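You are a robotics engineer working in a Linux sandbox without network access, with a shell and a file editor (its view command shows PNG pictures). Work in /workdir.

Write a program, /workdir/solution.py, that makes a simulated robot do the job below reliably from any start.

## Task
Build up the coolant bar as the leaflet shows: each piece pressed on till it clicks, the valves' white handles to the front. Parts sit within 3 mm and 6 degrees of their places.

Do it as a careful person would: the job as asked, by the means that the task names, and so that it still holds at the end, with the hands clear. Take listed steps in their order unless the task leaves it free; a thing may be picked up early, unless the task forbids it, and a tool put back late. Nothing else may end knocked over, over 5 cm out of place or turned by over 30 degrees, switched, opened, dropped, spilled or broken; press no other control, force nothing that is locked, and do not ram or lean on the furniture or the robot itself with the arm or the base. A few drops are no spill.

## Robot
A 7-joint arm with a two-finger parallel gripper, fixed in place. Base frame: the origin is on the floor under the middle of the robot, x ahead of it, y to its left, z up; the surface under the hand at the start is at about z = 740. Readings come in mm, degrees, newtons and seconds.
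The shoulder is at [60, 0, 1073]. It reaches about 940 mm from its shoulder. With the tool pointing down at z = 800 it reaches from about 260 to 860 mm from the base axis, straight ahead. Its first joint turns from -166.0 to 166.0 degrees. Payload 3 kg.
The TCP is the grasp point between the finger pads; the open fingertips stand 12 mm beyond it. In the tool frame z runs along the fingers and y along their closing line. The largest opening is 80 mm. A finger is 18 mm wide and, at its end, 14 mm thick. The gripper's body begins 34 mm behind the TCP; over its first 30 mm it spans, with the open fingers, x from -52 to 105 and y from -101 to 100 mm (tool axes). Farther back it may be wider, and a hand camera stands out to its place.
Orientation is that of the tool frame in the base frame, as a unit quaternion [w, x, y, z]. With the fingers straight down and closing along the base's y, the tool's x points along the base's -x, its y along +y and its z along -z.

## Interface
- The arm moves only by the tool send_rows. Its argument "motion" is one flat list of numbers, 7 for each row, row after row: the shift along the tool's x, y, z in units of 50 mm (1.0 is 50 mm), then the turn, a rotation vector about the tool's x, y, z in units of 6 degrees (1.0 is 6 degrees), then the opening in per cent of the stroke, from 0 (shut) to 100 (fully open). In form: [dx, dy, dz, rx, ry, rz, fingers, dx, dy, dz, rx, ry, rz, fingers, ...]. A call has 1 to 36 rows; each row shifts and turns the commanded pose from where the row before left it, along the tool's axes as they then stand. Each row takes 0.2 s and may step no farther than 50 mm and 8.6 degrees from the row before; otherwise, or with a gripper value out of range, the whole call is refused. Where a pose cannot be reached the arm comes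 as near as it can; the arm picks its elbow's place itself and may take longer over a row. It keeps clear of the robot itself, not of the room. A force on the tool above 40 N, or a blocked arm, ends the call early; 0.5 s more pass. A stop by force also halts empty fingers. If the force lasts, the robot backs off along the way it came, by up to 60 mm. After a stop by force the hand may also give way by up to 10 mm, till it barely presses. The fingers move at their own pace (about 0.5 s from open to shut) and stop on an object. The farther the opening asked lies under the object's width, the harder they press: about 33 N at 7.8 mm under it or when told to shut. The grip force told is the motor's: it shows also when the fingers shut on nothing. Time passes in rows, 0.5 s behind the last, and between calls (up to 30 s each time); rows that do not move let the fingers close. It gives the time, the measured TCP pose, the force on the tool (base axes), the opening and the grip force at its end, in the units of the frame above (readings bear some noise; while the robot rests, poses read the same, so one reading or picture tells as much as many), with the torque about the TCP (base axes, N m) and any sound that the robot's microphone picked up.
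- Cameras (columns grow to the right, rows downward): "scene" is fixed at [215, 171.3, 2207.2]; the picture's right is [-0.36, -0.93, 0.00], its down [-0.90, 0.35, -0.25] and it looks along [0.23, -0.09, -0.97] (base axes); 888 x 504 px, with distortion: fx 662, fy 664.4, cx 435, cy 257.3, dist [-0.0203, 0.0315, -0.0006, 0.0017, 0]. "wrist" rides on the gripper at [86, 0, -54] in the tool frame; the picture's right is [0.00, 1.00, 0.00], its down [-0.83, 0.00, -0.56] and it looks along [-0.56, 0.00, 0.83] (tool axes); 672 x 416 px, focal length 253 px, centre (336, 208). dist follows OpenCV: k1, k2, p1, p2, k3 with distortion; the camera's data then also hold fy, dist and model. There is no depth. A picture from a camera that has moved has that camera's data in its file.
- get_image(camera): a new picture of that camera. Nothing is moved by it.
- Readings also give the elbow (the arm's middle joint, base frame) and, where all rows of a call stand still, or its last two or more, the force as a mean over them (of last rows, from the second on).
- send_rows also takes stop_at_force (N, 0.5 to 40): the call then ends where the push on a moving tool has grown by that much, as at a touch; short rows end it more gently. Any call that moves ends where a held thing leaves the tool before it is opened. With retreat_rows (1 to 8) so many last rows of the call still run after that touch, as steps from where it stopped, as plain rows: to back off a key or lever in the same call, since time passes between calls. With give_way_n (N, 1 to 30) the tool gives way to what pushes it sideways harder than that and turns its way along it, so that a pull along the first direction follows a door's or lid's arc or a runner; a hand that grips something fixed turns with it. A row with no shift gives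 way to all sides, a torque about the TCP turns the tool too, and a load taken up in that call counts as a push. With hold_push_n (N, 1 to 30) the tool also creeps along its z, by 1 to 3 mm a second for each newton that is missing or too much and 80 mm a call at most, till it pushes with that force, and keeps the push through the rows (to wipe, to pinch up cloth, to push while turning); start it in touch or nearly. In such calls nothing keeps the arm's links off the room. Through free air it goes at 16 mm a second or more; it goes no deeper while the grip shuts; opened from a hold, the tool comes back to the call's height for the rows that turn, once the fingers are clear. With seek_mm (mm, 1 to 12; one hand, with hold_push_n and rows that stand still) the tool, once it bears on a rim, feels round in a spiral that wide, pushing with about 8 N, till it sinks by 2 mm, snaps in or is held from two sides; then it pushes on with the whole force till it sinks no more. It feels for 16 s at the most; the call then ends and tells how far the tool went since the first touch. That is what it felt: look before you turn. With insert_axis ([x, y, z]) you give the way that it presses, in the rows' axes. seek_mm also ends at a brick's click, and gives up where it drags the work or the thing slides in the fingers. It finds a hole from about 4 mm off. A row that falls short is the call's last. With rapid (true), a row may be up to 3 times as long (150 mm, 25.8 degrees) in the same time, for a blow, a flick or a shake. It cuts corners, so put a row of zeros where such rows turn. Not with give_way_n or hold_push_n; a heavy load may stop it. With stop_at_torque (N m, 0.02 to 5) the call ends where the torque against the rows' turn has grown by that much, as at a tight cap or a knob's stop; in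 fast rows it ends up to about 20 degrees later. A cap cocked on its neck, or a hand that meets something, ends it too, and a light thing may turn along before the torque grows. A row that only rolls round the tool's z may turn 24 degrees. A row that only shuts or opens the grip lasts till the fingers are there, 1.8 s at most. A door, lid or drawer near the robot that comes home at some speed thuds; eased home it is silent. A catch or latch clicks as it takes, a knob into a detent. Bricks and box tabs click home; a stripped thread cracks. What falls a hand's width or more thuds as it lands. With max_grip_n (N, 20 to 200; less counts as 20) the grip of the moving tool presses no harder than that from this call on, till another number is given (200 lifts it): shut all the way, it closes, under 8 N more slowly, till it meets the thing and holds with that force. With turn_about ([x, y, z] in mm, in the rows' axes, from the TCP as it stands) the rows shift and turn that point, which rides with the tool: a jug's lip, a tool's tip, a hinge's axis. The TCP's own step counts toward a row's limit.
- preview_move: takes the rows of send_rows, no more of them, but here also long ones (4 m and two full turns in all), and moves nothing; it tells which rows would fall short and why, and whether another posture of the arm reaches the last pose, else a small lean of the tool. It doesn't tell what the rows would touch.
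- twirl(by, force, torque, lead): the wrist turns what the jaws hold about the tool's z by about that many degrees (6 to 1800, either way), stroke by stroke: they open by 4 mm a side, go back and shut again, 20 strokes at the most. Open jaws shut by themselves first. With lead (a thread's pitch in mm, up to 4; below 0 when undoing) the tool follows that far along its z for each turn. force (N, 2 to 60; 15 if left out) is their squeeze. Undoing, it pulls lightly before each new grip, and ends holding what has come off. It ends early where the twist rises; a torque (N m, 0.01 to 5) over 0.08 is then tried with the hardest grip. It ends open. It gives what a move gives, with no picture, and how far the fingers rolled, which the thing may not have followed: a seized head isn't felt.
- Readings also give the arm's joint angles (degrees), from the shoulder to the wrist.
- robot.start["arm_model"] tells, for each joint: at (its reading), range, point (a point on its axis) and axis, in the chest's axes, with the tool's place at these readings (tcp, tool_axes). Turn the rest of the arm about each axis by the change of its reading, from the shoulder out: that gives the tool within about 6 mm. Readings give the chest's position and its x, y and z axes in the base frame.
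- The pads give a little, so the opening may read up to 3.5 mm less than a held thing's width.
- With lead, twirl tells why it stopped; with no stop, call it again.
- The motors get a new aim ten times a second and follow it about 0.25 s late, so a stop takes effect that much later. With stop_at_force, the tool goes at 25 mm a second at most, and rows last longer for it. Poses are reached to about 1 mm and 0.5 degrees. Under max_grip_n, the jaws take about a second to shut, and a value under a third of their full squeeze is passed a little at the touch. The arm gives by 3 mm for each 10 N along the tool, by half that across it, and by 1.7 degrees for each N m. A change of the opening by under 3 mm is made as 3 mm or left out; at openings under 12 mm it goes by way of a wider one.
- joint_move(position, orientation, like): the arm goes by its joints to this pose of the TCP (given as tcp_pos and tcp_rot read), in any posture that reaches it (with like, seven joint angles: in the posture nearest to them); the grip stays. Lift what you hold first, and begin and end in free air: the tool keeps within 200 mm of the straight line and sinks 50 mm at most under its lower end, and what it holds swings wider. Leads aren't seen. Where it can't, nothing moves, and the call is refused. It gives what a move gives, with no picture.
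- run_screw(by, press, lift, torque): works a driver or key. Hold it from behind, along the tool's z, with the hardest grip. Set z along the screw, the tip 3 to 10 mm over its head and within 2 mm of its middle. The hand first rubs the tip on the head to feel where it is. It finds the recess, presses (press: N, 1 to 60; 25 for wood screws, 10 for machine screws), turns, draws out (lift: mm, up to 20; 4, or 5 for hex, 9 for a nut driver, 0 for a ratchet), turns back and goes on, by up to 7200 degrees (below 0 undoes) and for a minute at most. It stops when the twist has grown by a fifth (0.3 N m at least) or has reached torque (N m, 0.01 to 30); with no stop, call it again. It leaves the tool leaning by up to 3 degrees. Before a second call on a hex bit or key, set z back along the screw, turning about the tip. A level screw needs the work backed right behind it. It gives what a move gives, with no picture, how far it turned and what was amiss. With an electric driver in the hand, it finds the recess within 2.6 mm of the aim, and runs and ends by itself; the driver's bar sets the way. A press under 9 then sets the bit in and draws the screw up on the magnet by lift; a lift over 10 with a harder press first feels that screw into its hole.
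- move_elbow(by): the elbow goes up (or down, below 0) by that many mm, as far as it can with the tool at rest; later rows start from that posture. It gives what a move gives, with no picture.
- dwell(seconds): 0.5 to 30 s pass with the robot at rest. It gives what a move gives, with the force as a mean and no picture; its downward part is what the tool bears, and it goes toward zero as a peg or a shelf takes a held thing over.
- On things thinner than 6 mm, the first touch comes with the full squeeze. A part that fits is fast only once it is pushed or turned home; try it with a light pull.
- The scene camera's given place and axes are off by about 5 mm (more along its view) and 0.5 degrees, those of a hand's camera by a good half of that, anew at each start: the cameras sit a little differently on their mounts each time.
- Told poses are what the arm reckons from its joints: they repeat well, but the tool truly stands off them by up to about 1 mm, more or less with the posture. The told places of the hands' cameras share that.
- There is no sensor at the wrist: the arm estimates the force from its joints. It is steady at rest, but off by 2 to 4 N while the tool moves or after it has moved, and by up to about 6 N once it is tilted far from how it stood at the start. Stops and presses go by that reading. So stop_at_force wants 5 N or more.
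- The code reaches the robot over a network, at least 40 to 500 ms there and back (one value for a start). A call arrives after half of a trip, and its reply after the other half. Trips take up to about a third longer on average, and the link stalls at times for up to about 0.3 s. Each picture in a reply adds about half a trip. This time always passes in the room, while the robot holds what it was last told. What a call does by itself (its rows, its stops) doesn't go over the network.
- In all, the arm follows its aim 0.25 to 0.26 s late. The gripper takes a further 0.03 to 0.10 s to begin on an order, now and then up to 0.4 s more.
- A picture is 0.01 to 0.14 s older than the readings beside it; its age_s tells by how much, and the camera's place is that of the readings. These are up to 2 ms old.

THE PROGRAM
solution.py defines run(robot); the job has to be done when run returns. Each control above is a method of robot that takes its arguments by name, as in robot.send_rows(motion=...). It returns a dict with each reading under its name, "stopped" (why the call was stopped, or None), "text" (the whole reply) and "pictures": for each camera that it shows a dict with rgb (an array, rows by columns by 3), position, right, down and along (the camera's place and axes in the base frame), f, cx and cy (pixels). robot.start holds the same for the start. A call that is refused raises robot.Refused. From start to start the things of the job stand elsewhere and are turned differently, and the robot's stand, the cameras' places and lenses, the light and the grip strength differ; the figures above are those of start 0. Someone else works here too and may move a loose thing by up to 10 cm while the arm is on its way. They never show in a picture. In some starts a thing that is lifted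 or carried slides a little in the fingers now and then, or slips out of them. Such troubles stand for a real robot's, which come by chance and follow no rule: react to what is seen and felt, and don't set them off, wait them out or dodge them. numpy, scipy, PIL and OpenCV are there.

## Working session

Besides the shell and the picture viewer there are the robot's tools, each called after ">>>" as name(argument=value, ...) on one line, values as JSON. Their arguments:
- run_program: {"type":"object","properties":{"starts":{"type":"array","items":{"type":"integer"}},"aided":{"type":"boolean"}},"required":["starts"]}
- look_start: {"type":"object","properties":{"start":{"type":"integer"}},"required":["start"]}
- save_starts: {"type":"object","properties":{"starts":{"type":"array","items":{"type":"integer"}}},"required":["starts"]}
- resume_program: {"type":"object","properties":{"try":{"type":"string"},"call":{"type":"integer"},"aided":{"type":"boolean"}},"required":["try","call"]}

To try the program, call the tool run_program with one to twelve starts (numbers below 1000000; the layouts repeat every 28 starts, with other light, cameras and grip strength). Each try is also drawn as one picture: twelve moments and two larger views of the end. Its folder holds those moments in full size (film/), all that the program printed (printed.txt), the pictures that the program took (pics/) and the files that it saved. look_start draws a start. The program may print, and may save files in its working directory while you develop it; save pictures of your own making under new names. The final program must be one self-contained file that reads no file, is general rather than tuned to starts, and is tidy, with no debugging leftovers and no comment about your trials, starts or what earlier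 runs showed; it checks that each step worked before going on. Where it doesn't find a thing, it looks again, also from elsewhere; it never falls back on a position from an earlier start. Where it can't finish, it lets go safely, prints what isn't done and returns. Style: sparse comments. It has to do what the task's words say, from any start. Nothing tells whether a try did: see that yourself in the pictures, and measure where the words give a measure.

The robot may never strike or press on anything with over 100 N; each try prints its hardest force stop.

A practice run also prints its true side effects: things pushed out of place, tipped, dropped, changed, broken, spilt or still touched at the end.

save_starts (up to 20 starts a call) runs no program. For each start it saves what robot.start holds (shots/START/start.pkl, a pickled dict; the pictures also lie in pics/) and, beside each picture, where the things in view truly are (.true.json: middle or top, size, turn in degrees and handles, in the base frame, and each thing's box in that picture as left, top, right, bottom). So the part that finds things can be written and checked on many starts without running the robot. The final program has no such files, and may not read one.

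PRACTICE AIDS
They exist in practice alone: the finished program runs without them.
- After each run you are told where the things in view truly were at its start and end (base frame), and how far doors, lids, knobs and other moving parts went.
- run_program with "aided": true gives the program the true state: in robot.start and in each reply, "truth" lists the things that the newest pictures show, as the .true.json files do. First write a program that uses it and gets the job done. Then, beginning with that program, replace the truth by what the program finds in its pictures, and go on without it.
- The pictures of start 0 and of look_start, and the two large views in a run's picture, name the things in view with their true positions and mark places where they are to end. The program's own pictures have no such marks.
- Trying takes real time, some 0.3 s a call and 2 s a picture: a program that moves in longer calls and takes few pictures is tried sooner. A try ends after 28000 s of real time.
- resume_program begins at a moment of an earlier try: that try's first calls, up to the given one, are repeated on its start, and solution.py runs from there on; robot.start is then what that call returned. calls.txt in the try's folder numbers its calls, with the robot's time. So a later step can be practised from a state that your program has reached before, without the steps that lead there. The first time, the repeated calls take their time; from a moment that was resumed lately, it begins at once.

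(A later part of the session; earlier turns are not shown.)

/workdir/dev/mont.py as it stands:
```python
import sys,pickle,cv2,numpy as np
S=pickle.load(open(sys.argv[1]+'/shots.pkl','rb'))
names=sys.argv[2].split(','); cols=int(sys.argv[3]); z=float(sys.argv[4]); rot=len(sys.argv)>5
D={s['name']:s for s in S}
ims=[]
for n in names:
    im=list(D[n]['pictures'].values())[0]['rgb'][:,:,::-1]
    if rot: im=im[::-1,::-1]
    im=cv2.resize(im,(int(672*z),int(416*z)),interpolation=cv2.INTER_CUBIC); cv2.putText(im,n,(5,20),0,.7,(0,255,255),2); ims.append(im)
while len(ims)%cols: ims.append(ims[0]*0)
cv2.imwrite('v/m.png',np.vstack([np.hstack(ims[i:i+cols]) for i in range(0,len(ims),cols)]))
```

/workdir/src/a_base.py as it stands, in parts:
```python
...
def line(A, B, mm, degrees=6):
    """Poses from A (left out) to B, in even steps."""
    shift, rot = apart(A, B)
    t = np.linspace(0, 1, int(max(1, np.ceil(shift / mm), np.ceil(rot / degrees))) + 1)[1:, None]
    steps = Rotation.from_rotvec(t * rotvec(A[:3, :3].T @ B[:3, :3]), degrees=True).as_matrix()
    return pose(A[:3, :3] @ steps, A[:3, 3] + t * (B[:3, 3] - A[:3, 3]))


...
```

>>> run_program(starts=[0,1,2,3,4,5,6,7,8], aided=true)

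```text
start 0: the program ran to its end; ended at 20 s after 12 calls; force stops 0; side effects: none; picture: runs/009_start0/film.png
truly, at the start (base frame, mm): blanking cap middle [696.0, 179.0, 752.0], turned -42.0 degrees; red valve middle [638.0, 367.0, 781.0], turned -77.0 degrees; green valve middle [480.0, 258.0, 750.0], turned 73.0 degrees; yellow valve middle [655.0, 291.0, 781.0], turned -65.0 degrees; long jointed pipe middle [705.0, -330.0, 823.0], turned -82.0 degrees; short jointed pipe middle [797.0, -378.0, 753.0], turned -61.0 degrees; medium jointed pipe middle [632.0, 31.0, 789.0], turned 129.0 degrees; jet nozzle middle [730.0, 2.0, 749.0], turned 16.0 degrees; fan nozzle middle [562.0, -346.0, 750.0], turned 105.0 degrees; rose nozzle middle [690.0, -174.0, 759.0], turned 39.0 degrees; pipe board middle [666.0, -335.0, 751.0], turned -82.0 degrees
truly, at the end (base frame, mm): blanking cap middle [696.0, 179.0, 752.0], turned -42.0 degrees; red valve middle [638.0, 367.0, 781.0], turned -77.0 degrees; green valve middle [480.0, 258.0, 750.0], turned 73.0 degrees; yellow valve middle [655.0, 291.0, 781.0], turned -65.0 degrees; long jointed pipe middle [705.0, -330.0, 823.0], turned -82.0 degrees; short jointed pipe middle [797.0, -378.0, 753.0], turned -61.0 degrees; medium jointed pipe middle [632.0, 31.0, 789.0], turned 129.0 degrees; jet nozzle middle [730.0, 2.0, 749.0], turned 16.0 degrees; fan nozzle middle [562.0, -346.0, 750.0], turned 105.0 degrees; rose nozzle middle [690.0, -174.0, 759.0], turned 39.0 degrees; valve board middle [615.0, 323.0, 751.0], turned -77.0 degrees; coolant can middle [945.0, 500.0, 874.0], turned -84.0 degrees

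start 1: the program ran to its end; ended at 24 s after 12 calls; force stops 0; side effects: none; picture: runs/009_start1/film.png
truly, at the start (base frame, mm): blanking cap middle [663.0, 463.0, 752.0], turned 97.0 degrees; red valve middle [664.0, 389.0, 765.0], turned 57.0 degrees; green valve middle [577.0, 288.0, 781.0], turned -93.0 degrees; yellow valve middle [656.0, 297.0, 781.0], turned -69.0 degrees; long jointed pipe middle [655.0, -260.0, 823.0], turned -90.0 degrees; short jointed pipe middle [516.0, -125.0, 753.0], turned -118.0 degrees; medium jointed pipe middle [674.0, 144.0, 753.0], turned 26.0 degrees; jet nozzle middle [552.0, -396.0, 749.0], turned -50.0 degrees; fan nozzle middle [539.0, 109.0, 750.0], turned 79.0 degrees; rose nozzle middle [740.0, -273.0, 759.0], turned 144.0 degrees; pipe board middle [615.0, -260.0, 751.0], turned -90.0 degrees
truly, at the end (base frame, mm): blanking cap middle [663.0, 463.0, 752.0], turned 97.0 degrees; red valve middle [664.0, 389.0, 765.0], turned 57.0 degrees; green valve middle [577.0, 288.0, 781.0], turned -93.0 degrees; yellow valve middle [656.0, 297.0, 781.0], turned -69.0 degrees; long jointed pipe middle [655.0, -260.0, 823.0], turned -90.0 degrees; short jointed pipe middle [516.0, -125.0, 753.0], turned -118.0 degrees; medium jointed pipe middle [674.0, 144.0, 753.0], turned 26.0 degrees; jet nozzle middle [552.0, -396.0, 749.0], turned -50.0 degrees; fan nozzle middle [539.0, 109.0, 750.0], turned 79.0 degrees; rose nozzle middle [740.0, -273.0, 759.0], turned 144.0 degrees; valve board middle [618.0, 331.0, 751.0], turned -81.0 degrees; coolant can middle [945.0, 550.0, 874.0], turned -84.0 degrees; leaflet middle [898.0, 104.0, 873.0], turned -81.0 degrees

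start 2: the program ran to its end; ended at 23 s after 12 calls; force stops 0; side effects: none; picture: runs/009_start2/film.png
truly, at the start (base frame, mm): blanking cap middle [129.0, 658.0, 752.0], turned 90.0 degrees; red valve middle [276.0, 837.0, 781.0], turned -66.0 degrees; green valve middle [199.0, 705.0, 755.0], turned -163.0 degrees; yellow valve middle [308.0, 766.0, 781.0], turned -54.0 degrees; long jointed pipe middle [643.0, 294.0, 823.0], turned -41.0 degrees; short jointed pipe middle [587.0, 407.0, 753.0], turned 30.0 degrees; medium jointed pipe middle [509.0, 334.0, 753.0], turned -67.0 degrees; jet nozzle middle [802.0, 206.0, 749.0], turned 26.0 degrees; fan nozzle middle [769.0, 335.0, 750.0], turned 70.0 degrees; rose nozzle middle [513.0, 217.0, 755.0], turned 135.0 degrees
truly, at the end (base frame, mm): blanking cap middle [129.0, 658.0, 752.0], turned 90.0 degrees; red valve middle [276.0, 837.0, 781.0], turned -66.0 degrees; green valve middle [199.0, 705.0, 755.0], turned -163.0 degrees; yellow valve middle [308.0, 766.0, 781.0], turned -54.0 degrees; long jointed pipe middle [643.0, 294.0, 823.0], turned -41.0 degrees; short jointed pipe middle [587.0, 407.0, 753.0], turned 30.0 degrees; medium jointed pipe middle [509.0, 334.0, 753.0], turned -67.0 degrees; jet nozzle middle [802.0, 206.0, 749.0], turned 26.0 degrees; fan nozzle middle [769.0, 335.0, 750.0], turned 70.0 degrees; rose nozzle middle [513.0, 217.0, 755.0], turned 135.0 degrees; valve board middle [262.0, 789.0, 751.0], turned -66.0 degrees; coolant can middle [315.0, 1092.0, 874.0], turned -39.0 degrees

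start 3: the program ran to its end; ended at 17 s after 12 calls; force stops 0; side effects: none; picture: runs/009_start3/film.png
truly, at the start (base frame, mm): blanking cap middle [487.0, 610.0, 752.0], turned 151.0 degrees; red valve middle [318.0, 747.0, 781.0], turned -50.0 degrees; green valve middle [224.0, 623.0, 750.0], turned 61.0 degrees; yellow valve middle [444.0, 632.0, 750.0], turned 156.0 degrees; long jointed pipe middle [740.0, 343.0, 823.0], turned -47.0 degrees; short jointed pipe middle [832.0, 385.0, 753.0], turned 105.0 degrees; medium jointed pipe middle [580.0, 529.0, 753.0], turned 90.0 degrees; jet nozzle middle [798.0, 418.0, 749.0], turned 124.0 degrees; fan nozzle middle [673.0, 157.0, 750.0], turned -58.0 degrees; rose nozzle middle [533.0, 297.0, 759.0], turned -2.0 degrees; valve board middle [319.0, 697.0, 751.0], turned -50.0 degrees; leaflet middle [582.0, 774.0, 873.0], turned -43.0 degrees
truly, at the end (base frame, mm): blanking cap middle [487.0, 610.0, 752.0], turned 151.0 degrees; red valve middle [318.0, 747.0, 781.0], turned -50.0 degrees; green valve middle [224.0, 623.0, 750.0], turned 61.0 degrees; yellow valve middle [444.0, 632.0, 750.0], turned 156.0 degrees; long jointed pipe middle [740.0, 343.0, 823.0], turned -47.0 degrees; short jointed pipe middle [832.0, 385.0, 753.0], turned 105.0 degrees; medium jointed pipe middle [580.0, 529.0, 753.0], turned 90.0 degrees; jet nozzle middle [798.0, 418.0, 749.0], turned 124.0 degrees; fan nozzle middle [673.0, 157.0, 750.0], turned -58.0 degrees; rose nozzle middle [533.0, 297.0, 759.0], turned -2.0 degrees; valve board middle [319.0, 697.0, 751.0], turned -50.0 degrees; leaflet middle [582.0, 774.0, 873.0], turned -43.0 degrees

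start 4: the program ran to its end; ended at 22 s after 12 calls; force stops 0; side effects: none; picture: runs/009_start4/film.png
truly, at the start (base frame, mm): blanking cap middle [303.0, 841.0, 752.0], turned 125.0 degrees; red valve middle [357.0, 728.0, 781.0], turned -41.0 degrees; green valve middle [214.0, 596.0, 750.0], turned -161.0 degrees; yellow valve middle [416.0, 677.0, 781.0], turned -29.0 degrees; long jointed pipe middle [798.0, 282.0, 823.0], turned -54.0 degrees; short jointed pipe middle [726.0, 442.0, 753.0], turned -31.0 degrees; medium jointed pipe middle [507.0, 363.0, 753.0], turned 113.0 degrees; jet nozzle middle [656.0, 177.0, 749.0], turned 67.0 degrees; fan nozzle middle [491.0, 428.0, 750.0], turned -124.0 degrees; rose nozzle middle [626.0, 396.0, 759.0], turned -13.0 degrees; pipe board middle [765.0, 259.0, 751.0], turned -54.0 degrees
truly, at the end (base frame, mm): blanking cap middle [303.0, 841.0, 752.0], turned 125.0 degrees; red valve middle [357.0, 728.0, 781.0], turned -41.0 degrees; green valve middle [214.0, 596.0, 750.0], turned -161.0 degrees; yellow valve middle [416.0, 677.0, 781.0], turned -29.0 degrees; long jointed pipe middle [798.0, 282.0, 823.0], turned -54.0 degrees; short jointed pipe middle [726.0, 442.0, 753.0], turned -31.0 degrees; medium jointed pipe middle [507.0, 363.0, 753.0], turned 113.0 degrees; jet nozzle middle [656.0, 177.0, 749.0], turned 67.0 degrees; fan nozzle middle [491.0, 428.0, 750.0], turned -124.0 degrees; rose nozzle middle [626.0, 396.0, 759.0], turned -13.0 degrees; valve board middle [365.0, 679.0, 751.0], turned -41.0 degrees; leaflet middle [633.0, 744.0, 873.0], turned -32.0 degrees

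start 5: the program ran to its end; ended at 18 s after 12 calls; force stops 0; side effects: none; picture: runs/009_start5/film.png
truly, at the start (base frame, mm): blanking cap middle [484.0, 364.0, 752.0], turned -123.0 degrees; red valve middle [359.0, 680.0, 761.0], turned 111.0 degrees; green valve middle [285.0, 484.0, 750.0], turned -146.0 degrees; yellow valve middle [476.0, 590.0, 750.0], turned 159.0 degrees; long jointed pipe middle [789.0, 179.0, 823.0], turned -56.0 degrees; short jointed pipe middle [698.0, 310.0, 753.0], turned -175.0 degrees; medium jointed pipe middle [770.0, 9.0, 753.0], turned 179.0 degrees; jet nozzle middle [858.0, 272.0, 749.0], turned 38.0 degrees; fan nozzle middle [787.0, 305.0, 750.0], turned -52.0 degrees; rose nozzle middle [520.0, 227.0, 759.0], turned -151.0 degrees
truly, at the end (base frame, mm): blanking cap middle [484.0, 364.0, 752.0], turned -123.0 degrees; red valve middle [359.0, 680.0, 761.0], turned 111.0 degrees; green valve middle [285.0, 484.0, 750.0], turned -146.0 degrees; yellow valve middle [476.0, 590.0, 750.0], turned 159.0 degrees; long jointed pipe middle [789.0, 179.0, 823.0], turned -56.0 degrees; short jointed pipe middle [698.0, 310.0, 753.0], turned -175.0 degrees; medium jointed pipe middle [770.0, 9.0, 753.0], turned 179.0 degrees; jet nozzle middle [858.0, 272.0, 749.0], turned 38.0 degrees; fan nozzle middle [787.0, 305.0, 750.0], turned -52.0 degrees; rose nozzle middle [520.0, 227.0, 759.0], turned -151.0 degrees; valve board middle [324.0, 625.0, 751.0], turned -44.0 degrees; coolant can middle [421.0, 986.0, 874.0], turned -39.0 degrees; leaflet middle [713.0, 602.0, 873.0], turned -37.0 degrees

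start 6: the program ran to its end; ended at 20 s after 12 calls; force stops 0; side effects: none; picture: runs/009_start6/film.png
truly, at the start (base frame, mm): blanking cap middle [607.0, -397.0, 752.0], turned 163.0 degrees; red valve middle [629.0, -306.0, 765.0], turned 103.0 degrees; green valve middle [474.0, -183.0, 750.0], turned 149.0 degrees; yellow valve middle [566.0, -355.0, 781.0], turned -137.0 degrees; long jointed pipe middle [170.0, -634.0, 823.0], turned -133.0 degrees; short jointed pipe middle [50.0, -552.0, 753.0], turned 149.0 degrees; medium jointed pipe middle [329.0, -361.0, 753.0], turned 114.0 degrees; jet nozzle middle [224.0, -522.0, 749.0], turned 132.0 degrees; fan nozzle middle [397.0, -518.0, 750.0], turned -88.0 degrees; rose nozzle middle [279.0, -586.0, 759.0], turned -124.0 degrees; pipe board middle [141.0, -606.0, 751.0], turned -133.0 degrees
truly, at the end (base frame, mm): blanking cap middle [607.0, -397.0, 752.0], turned 163.0 degrees; red valve middle [629.0, -306.0, 765.0], turned 103.0 degrees; green valve middle [474.0, -183.0, 750.0], turned 149.0 degrees; yellow valve middle [566.0, -355.0, 781.0], turned -137.0 degrees; long jointed pipe middle [170.0, -634.0, 823.0], turned -133.0 degrees; short jointed pipe middle [50.0, -552.0, 753.0], turned 149.0 degrees; medium jointed pipe middle [329.0, -361.0, 753.0], turned 114.0 degrees; jet nozzle middle [224.0, -522.0, 749.0], turned 132.0 degrees; fan nozzle middle [397.0, -518.0, 750.0], turned -88.0 degrees; rose nozzle middle [279.0, -586.0, 759.0], turned -124.0 degrees; valve board middle [583.0, -307.0, 751.0], turned -149.0 degrees; coolant can middle [986.0, -350.0, 874.0], turned -129.0 degrees

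start 7: the program ran to its end; ended at 19 s after 12 calls; force stops 0; side effects: none; picture: runs/009_start7/film.png
truly, at the start (base frame, mm): blanking cap middle [367.0, 725.0, 752.0], turned 81.0 degrees; red valve middle [88.0, 791.0, 781.0], turned -22.0 degrees; green valve middle [127.0, 689.0, 781.0], turned -34.0 degrees; yellow valve middle [160.0, 762.0, 781.0], turned -10.0 degrees; long jointed pipe middle [702.0, 412.0, 823.0], turned -47.0 degrees; short jointed pipe middle [734.0, 263.0, 753.0], turned -55.0 degrees; medium jointed pipe middle [542.0, 529.0, 753.0], turned 108.0 degrees; jet nozzle middle [632.0, 570.0, 749.0], turned 26.0 degrees; fan nozzle middle [503.0, 297.0, 750.0], turned -76.0 degrees; rose nozzle middle [812.0, 354.0, 755.0], turned 64.0 degrees; valve board middle [111.0, 747.0, 751.0], turned -22.0 degrees
truly, at the end (base frame, mm): blanking cap middle [367.0, 725.0, 752.0], turned 81.0 degrees; red valve middle [88.0, 791.0, 781.0], turned -22.0 degrees; green valve middle [127.0, 689.0, 781.0], turned -34.0 degrees; yellow valve middle [160.0, 762.0, 781.0], turned -10.0 degrees; long jointed pipe middle [702.0, 412.0, 823.0], turned -47.0 degrees; medium jointed pipe middle [542.0, 529.0, 753.0], turned 108.0 degrees; jet nozzle middle [632.0, 570.0, 749.0], turned 26.0 degrees; fan nozzle middle [503.0, 297.0, 750.0], turned -76.0 degrees; rose nozzle middle [812.0, 354.0, 755.0], turned 64.0 degrees; valve board middle [111.0, 747.0, 751.0], turned -22.0 degrees

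start 8: the program ran to its end; ended at 23 s after 12 calls; force stops 0; side effects: none; picture: runs/009_start8/film.png
truly, at the start (base frame, mm): blanking cap middle [325.0, 803.0, 752.0], turned -67.0 degrees; red valve middle [374.0, 743.0, 764.0], turned 35.0 degrees; green valve middle [283.0, 551.0, 750.0], turned -38.0 degrees; yellow valve middle [376.0, 691.0, 781.0], turned -52.0 degrees; long jointed pipe middle [848.0, 292.0, 823.0], turned -44.0 degrees; short jointed pipe middle [805.0, 257.0, 765.0], turned -167.0 degrees; medium jointed pipe middle [593.0, 274.0, 753.0], turned -39.0 degrees; jet nozzle middle [612.0, 444.0, 749.0], turned 122.0 degrees; fan nozzle middle [491.0, 369.0, 750.0], turned -153.0 degrees; rose nozzle middle [787.0, 153.0, 756.0], turned -50.0 degrees; valve board middle [330.0, 712.0, 751.0], turned -64.0 degrees
truly, at the end (base frame, mm): blanking cap middle [325.0, 803.0, 752.0], turned -67.0 degrees; red valve middle [374.0, 743.0, 764.0], turned 35.0 degrees; green valve middle [283.0, 551.0, 750.0], turned -38.0 degrees; yellow valve middle [376.0, 691.0, 781.0], turned -52.0 degrees; long jointed pipe middle [848.0, 292.0, 823.0], turned -44.0 degrees; short jointed pipe middle [805.0, 257.0, 765.0], turned -167.0 degrees; medium jointed pipe middle [593.0, 274.0, 753.0], turned -39.0 degrees; jet nozzle middle [612.0, 444.0, 749.0], turned 122.0 degrees; fan nozzle middle [491.0, 369.0, 750.0], turned -153.0 degrees; rose nozzle middle [787.0, 153.0, 756.0], turned -50.0 degrees; valve board middle [330.0, 712.0, 751.0], turned -64.0 degrees; coolant can middle [421.0, 1057.0, 874.0], turned -39.0 degrees
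```

```bash
cd /workdir; ls -la --time-style=full-iso runs | tail -9; python3 dev/mont.py runs/009_start4 n0,nl,nr,f0,fl,fr 3 1
```

```text
drwxr-xr-x  4 agent agent 4096 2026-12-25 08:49:12.376592262 +0000 009_start0
drwxr-xr-x  4 agent agent 4096 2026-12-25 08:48:36.604591029 +0000 009_start1
drwxr-xr-x  4 agent agent 4096 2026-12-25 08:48:35.528590992 +0000 009_start2
drwxr-xr-x  4 agent agent 4096 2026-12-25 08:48:29.056590769 +0000 009_start3
drwxr-xr-x  4 agent agent 4096 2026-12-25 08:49:19.376592503 +0000 009_start4
drwxr-xr-x  4 agent agent 4096 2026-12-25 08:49:50.468593575 +0000 009_start5
drwxr-xr-x  4 agent agent 4096 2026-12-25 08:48:31.732590861 +0000 009_start6
drwxr-xr-x  4 agent agent 4096 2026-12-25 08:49:13.880592314 +0000 009_start7
drwxr-xr-x  4 agent agent 4096 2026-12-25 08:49:12.592592269 +0000 009_start8
```

View /workdir/v/m.png

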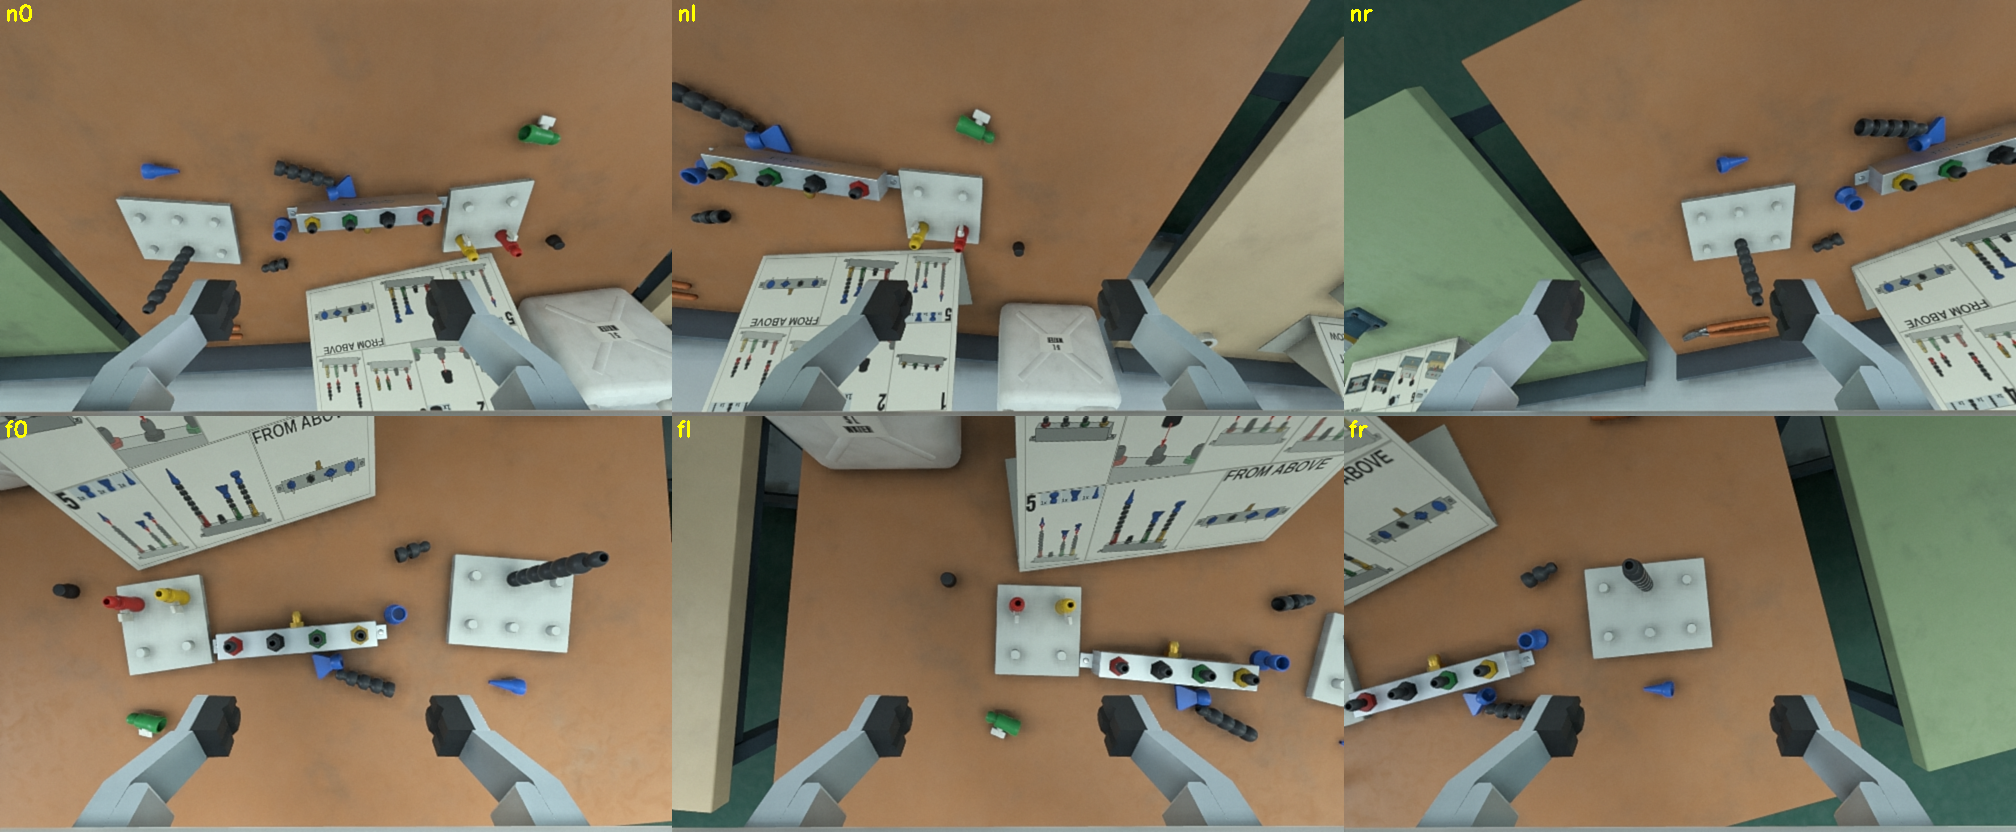

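>>> run_program(starts=[9,10,11,12,14,17], aided=true)

```text
start 9: the program ran to its end; ended at 20 s after 12 calls; force stops 0; side effects: none; picture: runs/010_start9/film.png
truly, at the start (base frame, mm): blanking cap middle [880.0, 311.0, 752.0], turned 122.0 degrees; red valve middle [694.0, 162.0, 781.0], turned -127.0 degrees; green valve middle [563.0, 154.0, 761.0], turned -86.0 degrees; yellow valve middle [635.0, 103.0, 765.0], turned 163.0 degrees; long jointed pipe middle [759.0, -341.0, 823.0], turned -87.0 degrees; short jointed pipe middle [797.0, -485.0, 753.0], turned 14.0 degrees; medium jointed pipe middle [692.0, -203.0, 753.0], turned -119.0 degrees; jet nozzle middle [838.0, -240.0, 749.0], turned -62.0 degrees; fan nozzle middle [803.0, -119.0, 750.0], turned 88.0 degrees; rose nozzle middle [561.0, -439.0, 759.0], turned -80.0 degrees; valve board middle [645.0, 151.0, 751.0], turned -127.0 degrees
truly, at the end (base frame, mm): blanking cap middle [880.0, 311.0, 752.0], turned 122.0 degrees; red valve middle [694.0, 162.0, 781.0], turned -127.0 degrees; green valve middle [563.0, 154.0, 761.0], turned -86.0 degrees; yellow valve middle [635.0, 103.0, 765.0], turned 163.0 degrees; long jointed pipe middle [759.0, -341.0, 823.0], turned -87.0 degrees; short jointed pipe middle [797.0, -485.0, 753.0], turned 14.0 degrees; medium jointed pipe middle [692.0, -203.0, 753.0], turned -119.0 degrees; jet nozzle middle [838.0, -240.0, 749.0], turned -62.0 degrees; fan nozzle middle [803.0, -119.0, 750.0], turned 88.0 degrees; rose nozzle middle [561.0, -439.0, 759.0], turned -80.0 degrees; valve board middle [645.0, 151.0, 751.0], turned -127.0 degrees

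start 10: the program ran to its end; ended at 17 s after 12 calls; force stops 0; side effects: none; picture: runs/010_start10/film.png
truly, at the start (base frame, mm): blanking cap middle [215.0, 786.0, 752.0], turned -96.0 degrees; red valve middle [215.0, 632.0, 765.0], turned -117.0 degrees; green valve middle [227.0, 526.0, 781.0], turned -54.0 degrees; yellow valve middle [283.0, 583.0, 781.0], turned -30.0 degrees; long jointed pipe middle [718.0, 279.0, 823.0], turned -45.0 degrees; short jointed pipe middle [539.0, 272.0, 753.0], turned -51.0 degrees; medium jointed pipe middle [561.0, 312.0, 757.0], turned -150.0 degrees; jet nozzle middle [827.0, 201.0, 749.0], turned -154.0 degrees; fan nozzle middle [772.0, 151.0, 750.0], turned -155.0 degrees; rose nozzle middle [626.0, 166.0, 759.0], turned 99.0 degrees; valve board middle [232.0, 586.0, 751.0], turned -42.0 degrees; leaflet middle [525.0, 710.0, 873.0], turned -53.0 degrees
truly, at the end (base frame, mm): blanking cap middle [215.0, 786.0, 752.0], turned -96.0 degrees; red valve middle [215.0, 632.0, 765.0], turned -117.0 degrees; green valve middle [227.0, 526.0, 781.0], turned -54.0 degrees; yellow valve middle [283.0, 583.0, 781.0], turned -30.0 degrees; long jointed pipe middle [718.0, 279.0, 823.0], turned -45.0 degrees; short jointed pipe middle [539.0, 272.0, 753.0], turned -51.0 degrees; medium jointed pipe middle [561.0, 312.0, 757.0], turned -150.0 degrees; jet nozzle middle [827.0, 201.0, 749.0], turned -154.0 degrees; fan nozzle middle [772.0, 151.0, 750.0], turned -155.0 degrees; rose nozzle middle [626.0, 166.0, 759.0], turned 99.0 degrees; leaflet middle [525.0, 710.0, 873.0], turned -53.0 degrees; valve board middle [232.0, 586.0, 751.0], turned -42.0 degrees; coolant can middle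 [350.0, 1057.0, 874.0], turned -39.0 degrees

start 11: the program ran to its end; ended at 19 s after 12 calls; force stops 0; side effects: none; picture: runs/010_start11/film.png
truly, at the start (base frame, mm): blanking cap middle [329.0, 588.0, 752.0], turned 149.0 degrees; red valve middle [349.0, 806.0, 781.0], turned -64.0 degrees; green valve middle [267.0, 697.0, 757.0], turned -116.0 degrees; yellow valve middle [384.0, 737.0, 781.0], turned -52.0 degrees; long jointed pipe middle [725.0, 288.0, 823.0], turned -47.0 degrees; short jointed pipe middle [629.0, 186.0, 753.0], turned 96.0 degrees; medium jointed pipe middle [552.0, 582.0, 753.0], turned -35.0 degrees; jet nozzle middle [630.0, 366.0, 754.0], turned 44.0 degrees; fan nozzle middle [851.0, 237.0, 750.0], turned -138.0 degrees; rose nozzle middle [771.0, 103.0, 759.0], turned 16.0 degrees
truly, at the end (base frame, mm): blanking cap middle [329.0, 588.0, 752.0], turned 149.0 degrees; red valve middle [349.0, 806.0, 781.0], turned -64.0 degrees; green valve middle [267.0, 697.0, 757.0], turned -116.0 degrees; yellow valve middle [384.0, 737.0, 781.0], turned -52.0 degrees; long jointed pipe middle [725.0, 288.0, 823.0], turned -47.0 degrees; short jointed pipe middle [629.0, 186.0, 753.0], turned 96.0 degrees; medium jointed pipe middle [552.0, 582.0, 753.0], turned -35.0 degrees; jet nozzle middle [630.0, 366.0, 754.0], turned 44.0 degrees; fan nozzle middle [851.0, 237.0, 750.0], turned -138.0 degrees; rose nozzle middle [771.0, 103.0, 759.0], turned 16.0 degrees; valve board middle [337.0, 758.0, 751.0], turned -64.0 degrees

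start 12: the program ran to its end; ended at 25 s after 12 calls; force stops 0; side effects: none; picture: runs/010_start12/film.png
truly, at the start (base frame, mm): blanking cap middle [441.0, 540.0, 752.0], turned 63.0 degrees; red valve middle [307.0, 671.0, 761.0], turned 151.0 degrees; green valve middle [202.0, 574.0, 750.0], turned 163.0 degrees; yellow valve middle [347.0, 581.0, 781.0], turned -65.0 degrees; long jointed pipe middle [871.0, 252.0, 823.0], turned -42.0 degrees; short jointed pipe middle [630.0, 185.0, 753.0], turned -164.0 degrees; medium jointed pipe middle [803.0, 256.0, 765.0], turned 90.0 degrees; jet nozzle middle [553.0, 494.0, 749.0], turned 91.0 degrees; fan nozzle middle [436.0, 395.0, 750.0], turned 130.0 degrees; rose nozzle middle [607.0, 232.0, 759.0], turned 155.0 degrees; valve board middle [307.0, 612.0, 751.0], turned -77.0 degrees
truly, at the end (base frame, mm): blanking cap middle [441.0, 540.0, 752.0], turned 63.0 degrees; red valve middle [307.0, 671.0, 761.0], turned 151.0 degrees; green valve middle [202.0, 574.0, 750.0], turned 163.0 degrees; yellow valve middle [347.0, 581.0, 781.0], turned -65.0 degrees; long jointed pipe middle [871.0, 252.0, 823.0], turned -42.0 degrees; short jointed pipe middle [630.0, 185.0, 753.0], turned -164.0 degrees; medium jointed pipe middle [803.0, 256.0, 765.0], turned 90.0 degrees; jet nozzle middle [553.0, 494.0, 749.0], turned 91.0 degrees; fan nozzle middle [436.0, 395.0, 750.0], turned 130.0 degrees; rose nozzle middle [607.0, 232.0, 759.0], turned 155.0 degrees; valve board middle [307.0, 612.0, 751.0], turned -77.0 degrees; coolant can middle [456.0, 1022.0, 874.0], turned -39.0 degrees

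start 14: the program ran to its end; ended at 22 s after 12 calls; force stops 0; side effects: none; picture: runs/010_start14/film.png
truly, at the start (base frame, mm): blanking cap middle [401.0, 570.0, 764.0], turned -16.0 degrees; red valve middle [328.0, 663.0, 781.0], turned -17.0 degrees; green valve middle [375.0, 514.0, 754.0], turned -31.0 degrees; yellow valve middle [403.0, 641.0, 781.0], turned -5.0 degrees; long jointed pipe middle [800.0, 229.0, 823.0], turned -19.0 degrees; short jointed pipe middle [751.0, 417.0, 753.0], turned -63.0 degrees; medium jointed pipe middle [625.0, 226.0, 753.0], turned -12.0 degrees; jet nozzle middle [622.0, 469.0, 749.0], turned 114.0 degrees; fan nozzle middle [665.0, 227.0, 752.0], turned 19.0 degrees; rose nozzle middle [545.0, 299.0, 759.0], turned 8.0 degrees
truly, at the end (base frame, mm): blanking cap middle [401.0, 570.0, 764.0], turned -16.0 degrees; red valve middle [328.0, 663.0, 781.0], turned -17.0 degrees; green valve middle [375.0, 514.0, 754.0], turned -31.0 degrees; yellow valve middle [403.0, 641.0, 781.0], turned -5.0 degrees; long jointed pipe middle [800.0, 229.0, 823.0], turned -19.0 degrees; short jointed pipe middle [751.0, 417.0, 753.0], turned -63.0 degrees; medium jointed pipe middle [625.0, 226.0, 753.0], turned -12.0 degrees; jet nozzle middle [622.0, 469.0, 749.0], turned 114.0 degrees; fan nozzle middle [665.0, 227.0, 752.0], turned 19.0 degrees; rose nozzle middle [545.0, 299.0, 759.0], turned 8.0 degrees; valve board middle [355.0, 622.0, 751.0], turned -17.0 degrees; coolant can middle [456.0, 1022.0, 874.0], turned -39.0 degrees; leaflet middle [733.0, 661.0, 873.0], turned -47.0 degrees

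start 17: the program ran to its end; ended at 18 s after 12 calls; force stops 0; side effects: none; picture: runs/010_start17/film.png
truly, at the start (base frame, mm): blanking cap middle [404.0, 452.0, 752.0], turned -149.0 degrees; red valve middle [305.0, 720.0, 781.0], turned -58.0 degrees; green valve middle [278.0, 614.0, 781.0], turned -70.0 degrees; yellow valve middle [347.0, 654.0, 781.0], turned -46.0 degrees; long jointed pipe middle [749.0, 280.0, 823.0], turned -32.0 degrees; short jointed pipe middle [636.0, 118.0, 753.0], turned 126.0 degrees; medium jointed pipe middle [861.0, 191.0, 757.0], turned 12.0 degrees; jet nozzle middle [569.0, 498.0, 749.0], turned 116.0 degrees; fan nozzle middle [499.0, 297.0, 750.0], turned 115.0 degrees; rose nozzle middle [576.0, 211.0, 759.0], turned 8.0 degrees
truly, at the end (base frame, mm): blanking cap middle [404.0, 452.0, 752.0], turned -149.0 degrees; red valve middle [305.0, 720.0, 781.0], turned -58.0 degrees; green valve middle [278.0, 614.0, 781.0], turned -70.0 degrees; yellow valve middle [347.0, 654.0, 781.0], turned -46.0 degrees; long jointed pipe middle [749.0, 280.0, 823.0], turned -32.0 degrees; short jointed pipe middle [636.0, 118.0, 753.0], turned 126.0 degrees; medium jointed pipe middle [861.0, 191.0, 757.0], turned 12.0 degrees; jet nozzle middle [569.0, 498.0, 749.0], turned 116.0 degrees; fan nozzle middle [499.0, 297.0, 750.0], turned 115.0 degrees; rose nozzle middle [576.0, 211.0, 759.0], turned 8.0 degrees; valve board middle [299.0, 670.0, 751.0], turned -58.0 degrees; coolant can middle [385.0, 1022.0, 874.0], turned -39.0 degrees
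```

```bash
cd /workdir; cat > dev/colstat.py <<'E'
import pickle,glob,numpy as np,cv2
D={}
for f in sorted(glob.glob('runs/0[01][09]_start*/shots.pkl')):
    D[int(f.split('start')[1].split('/')[0])]=pickle.load(open(f,'rb'))
# log-chromaticity histogram relative to table
H=np.zeros((600,600)); H2=np.zeros((600,600))
for s,S in sorted(D.items()):
    out=[]
    for o in S[1:]:
        im=o['pictures']['wrist']['rgb'].astype(np.float32)
        sm=cv2.GaussianBlur(im,(0,0),0.8)+3
        L=np.log(sm); a=L[...,0]-L[...,1]; b=L[...,1]-L[...,2]
        wood=(a>0.1)&(b>0.1)
        t=np.median(L[wood],0); out.append(np.exp(t).round())
        a=a-(t[0]-t[1]); b=b-(t[1]-t[2]); l=L[...,1]-t[1]
        H+=np.histogram2d(b[:270].ravel(),a[:270].ravel(),600,[[-1.5,1.5],[-1.5,1.5]])[0]
        m=(abs(b+0.28)<0.2)[:270]
        H2+=np.histogram2d(l[:270][m],a[:270][m],600,[[-2,1],[-1.5,1.5]])[0]
    print(s,*[o.astype(int) for o in out])
def show(H,y0):
    im=cv2.applyColorMap((np.log1p(H)/np.log1p(H.max())*400).clip(0,255).astype(np.uint8),cv2.COLORMAP_TURBO)
    for k in range(7):
        cv2.line(im,(k*100,0),(k*100,600),(255,255,255)); cv2.line(im,(0,k*100),(600,k*100),(255,255,255))
        cv2.putText(im,f'{k*.5-1.5}',(k*100+2,12),0,.4,(255,255,255)); cv2.putText(im,f'{k*.5+y0}',(2,k*100+24),0,.4,(255,255,255))
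    return im
cv2.imwrite('v/m.png',np.hstack([show(H,-1.5),show(H2,-2)]))
E
python3 dev/colstat.py
```

```text
0 [150 123  93] [161 131  98] [155 126  95] [140 115  87] [151 124  94] [158 129  98]
1 [171 134  97] [163 127  90] [169 132  94] [178 140 101] [180 141 102] [165 130  94]
2 [158 127  94] [166 132  97] [171 137 101] [144 115  86] [153 122  91] [152 120  88]
3 [151 124  95] [159 131 100] [150 123  94] [155 127  96] [144 119  90] [137 112  85]
4 [141 110  79] [136 104  75] [139 107  76] [131 101  72] [158 124  91] [142 110  79]
5 [147 119  91] [144 116  89] [142 114  87] [135 109  84] [150 122  95] [137 112  87]
6 [118 103  81] [125 109  85] [120 106  82] [118 105  83] [132 117  93] [130 115  90]
7 [161 131 101] [154 125  95] [140 115  88] [132 108  83] [153 125  96] [134 109  84]
8 [155 125  93] [140 112  82] [138 110  81] [153 123  92] [129 104  77] [136 109  81]
9 [116  94  70] [111  89  66] [111  90  67] [99 80 60] [102  83  62] [110  89  66]
10 [150 122  92] [137 110  82] [154 124  93] [157 127  96] [155 126  96] [155 126  97]
11 [136 108  79] [137 110  80] [132 106  77] [121  96  70] [112  90  65] [125 100  73]
12 [156 127  94] [142 114  85] [141 114  83] [160 129  96] [152 124  93] [149 121  91]
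14 [173 141 106] [149 120  90] [158 127  96] [164 133 100] [158 129  97] [154 125  95]
17 [185 158 119] [173 147 109] [170 144 108] [184 157 117] [183 156 118] [170 145 109]
```

View /workdir/v/m.png

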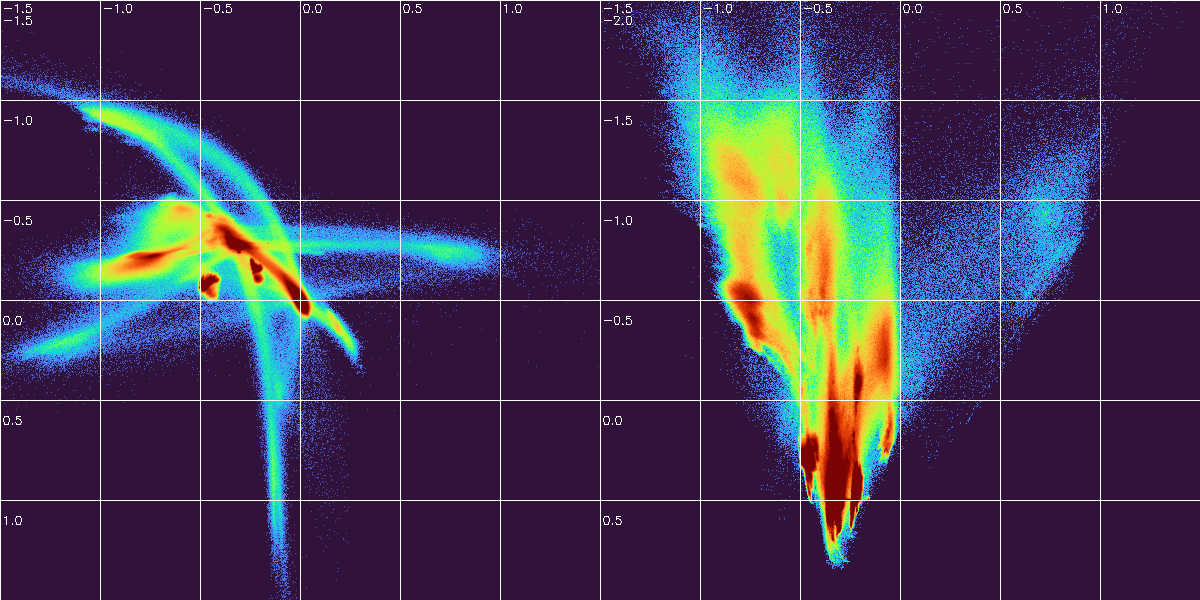

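```bash
cd /workdir; cat > dev/crop.py <<'E'
import sys,pickle,cv2,numpy as np
# crop.py run:name:cx:cy:half ...
ims=[];C={}
for a in sys.argv[2:]:
    r,n,x,y,h=a.split(':');x,y,h=int(x),int(y),int(h)
    if r not in C: C[r]={s['name']:s for s in pickle.load(open(f'runs/{r}/shots.pkl','rb'))}
    im=list(C[r][n]['pictures'].values())[0]['rgb'][:,:,::-1]
    im=cv2.getRectSubPix(np.ascontiguousarray(im),(2*h,2*h),(x,y))[::-1,::-1]
    im=(255*(im/255.)**0.75).astype(np.uint8)
    ims.append(cv2.resize(im,(480,480),interpolation=cv2.INTER_CUBIC))
c=int(sys.argv[1])
while len(ims)%c: ims.append(ims[0]*0)
cv2.imwrite('v/m.png',np.vstack([np.hstack(ims[i:i+c]) for i in range(0,len(ims),c)]))
E
python3 - <<'E'
import pickle
for r in ['003_start0','004_start0','007_start0']:
    print([s['name'] for s in pickle.load(open(f'runs/{r}/shots.pkl','rb'))])
E
python3 dev/crop.py 4 003_start0:gv:333:203:50 003_start0:rv:285:215:50 003_start0:cap:120:235:50 003_start0:cap:334:207:35 003_start0:fan:337:207:50 003_start0:rose:337:210:45 003_start0:cap:110:90:100 003_start0:long:337:215:90
```

```text
['mid', 'leaflet', 'leaflet2', 'leaflet3', 'leaflet4', 'leaflet5', 'bar', 'bar2', 'bar3', 'bar4', 'gv', 'gv2', 'rv', 'cap', 'fan', 'rose', 'long']
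['blanking cap_pre', 'blanking cap_grip', 'blanking cap_lift', 'blanking cap_above', 'blanking cap_on', 'blanking cap_open', 'blanking cap_done', 'red valve_pre', 'red valve_grip', 'red valve_lift', 'red valve_above', 'red valve_on', 'red valve_open', 'red valve_done', 'yellow valve_pre', 'yellow valve_grip', 'yellow valve_lift', 'yellow valve_above', 'yellow valve_on', 'yellow valve_open', 'yellow valve_done', 'medium jointed pipe_pre', 'medium jointed pipe_grip', 'medium jointed pipe_lift', 'medium jointed pipe_above', 'medium jointed pipe_on', 'medium jointed pipe_open', 'medium jointed pipe_done', 'long jointed pipe_pre', 'long jointed pipe_grip', 'long jointed pipe_lift', 'long jointed pipe_above', 'long jointed pipe_on', 'long jointed pipe_open', 'long jointed pipe_done', 'end']
['red valve_pre', 'red valve_grip', 'red valve_lift', 'red valve_above', 'snap', 'twisted', 'red valve_done', 'yellow valve_pre', 'yellow valve_grip', 'yellow valve_lift', 'yellow valve_above', 'loose', 'again', 'yellow valve_done', 'medium jointed pipe_pre', 'medium jointed pipe_grip', 'medium jointed pipe_lift', 'medium jointed pipe_above', 'medium jointed pipe_done', 'long jointed pipe_pre', 'long jointed pipe_grip', 'long jointed pipe_lift', 'long jointed pipe_above', 'long jointed pipe_done', 'rose nozzle_pre', 'rose nozzle_grip', 'rose nozzle_lift', 'rose nozzle_above', 'rose nozzle_done', 'gv', 'end']
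```

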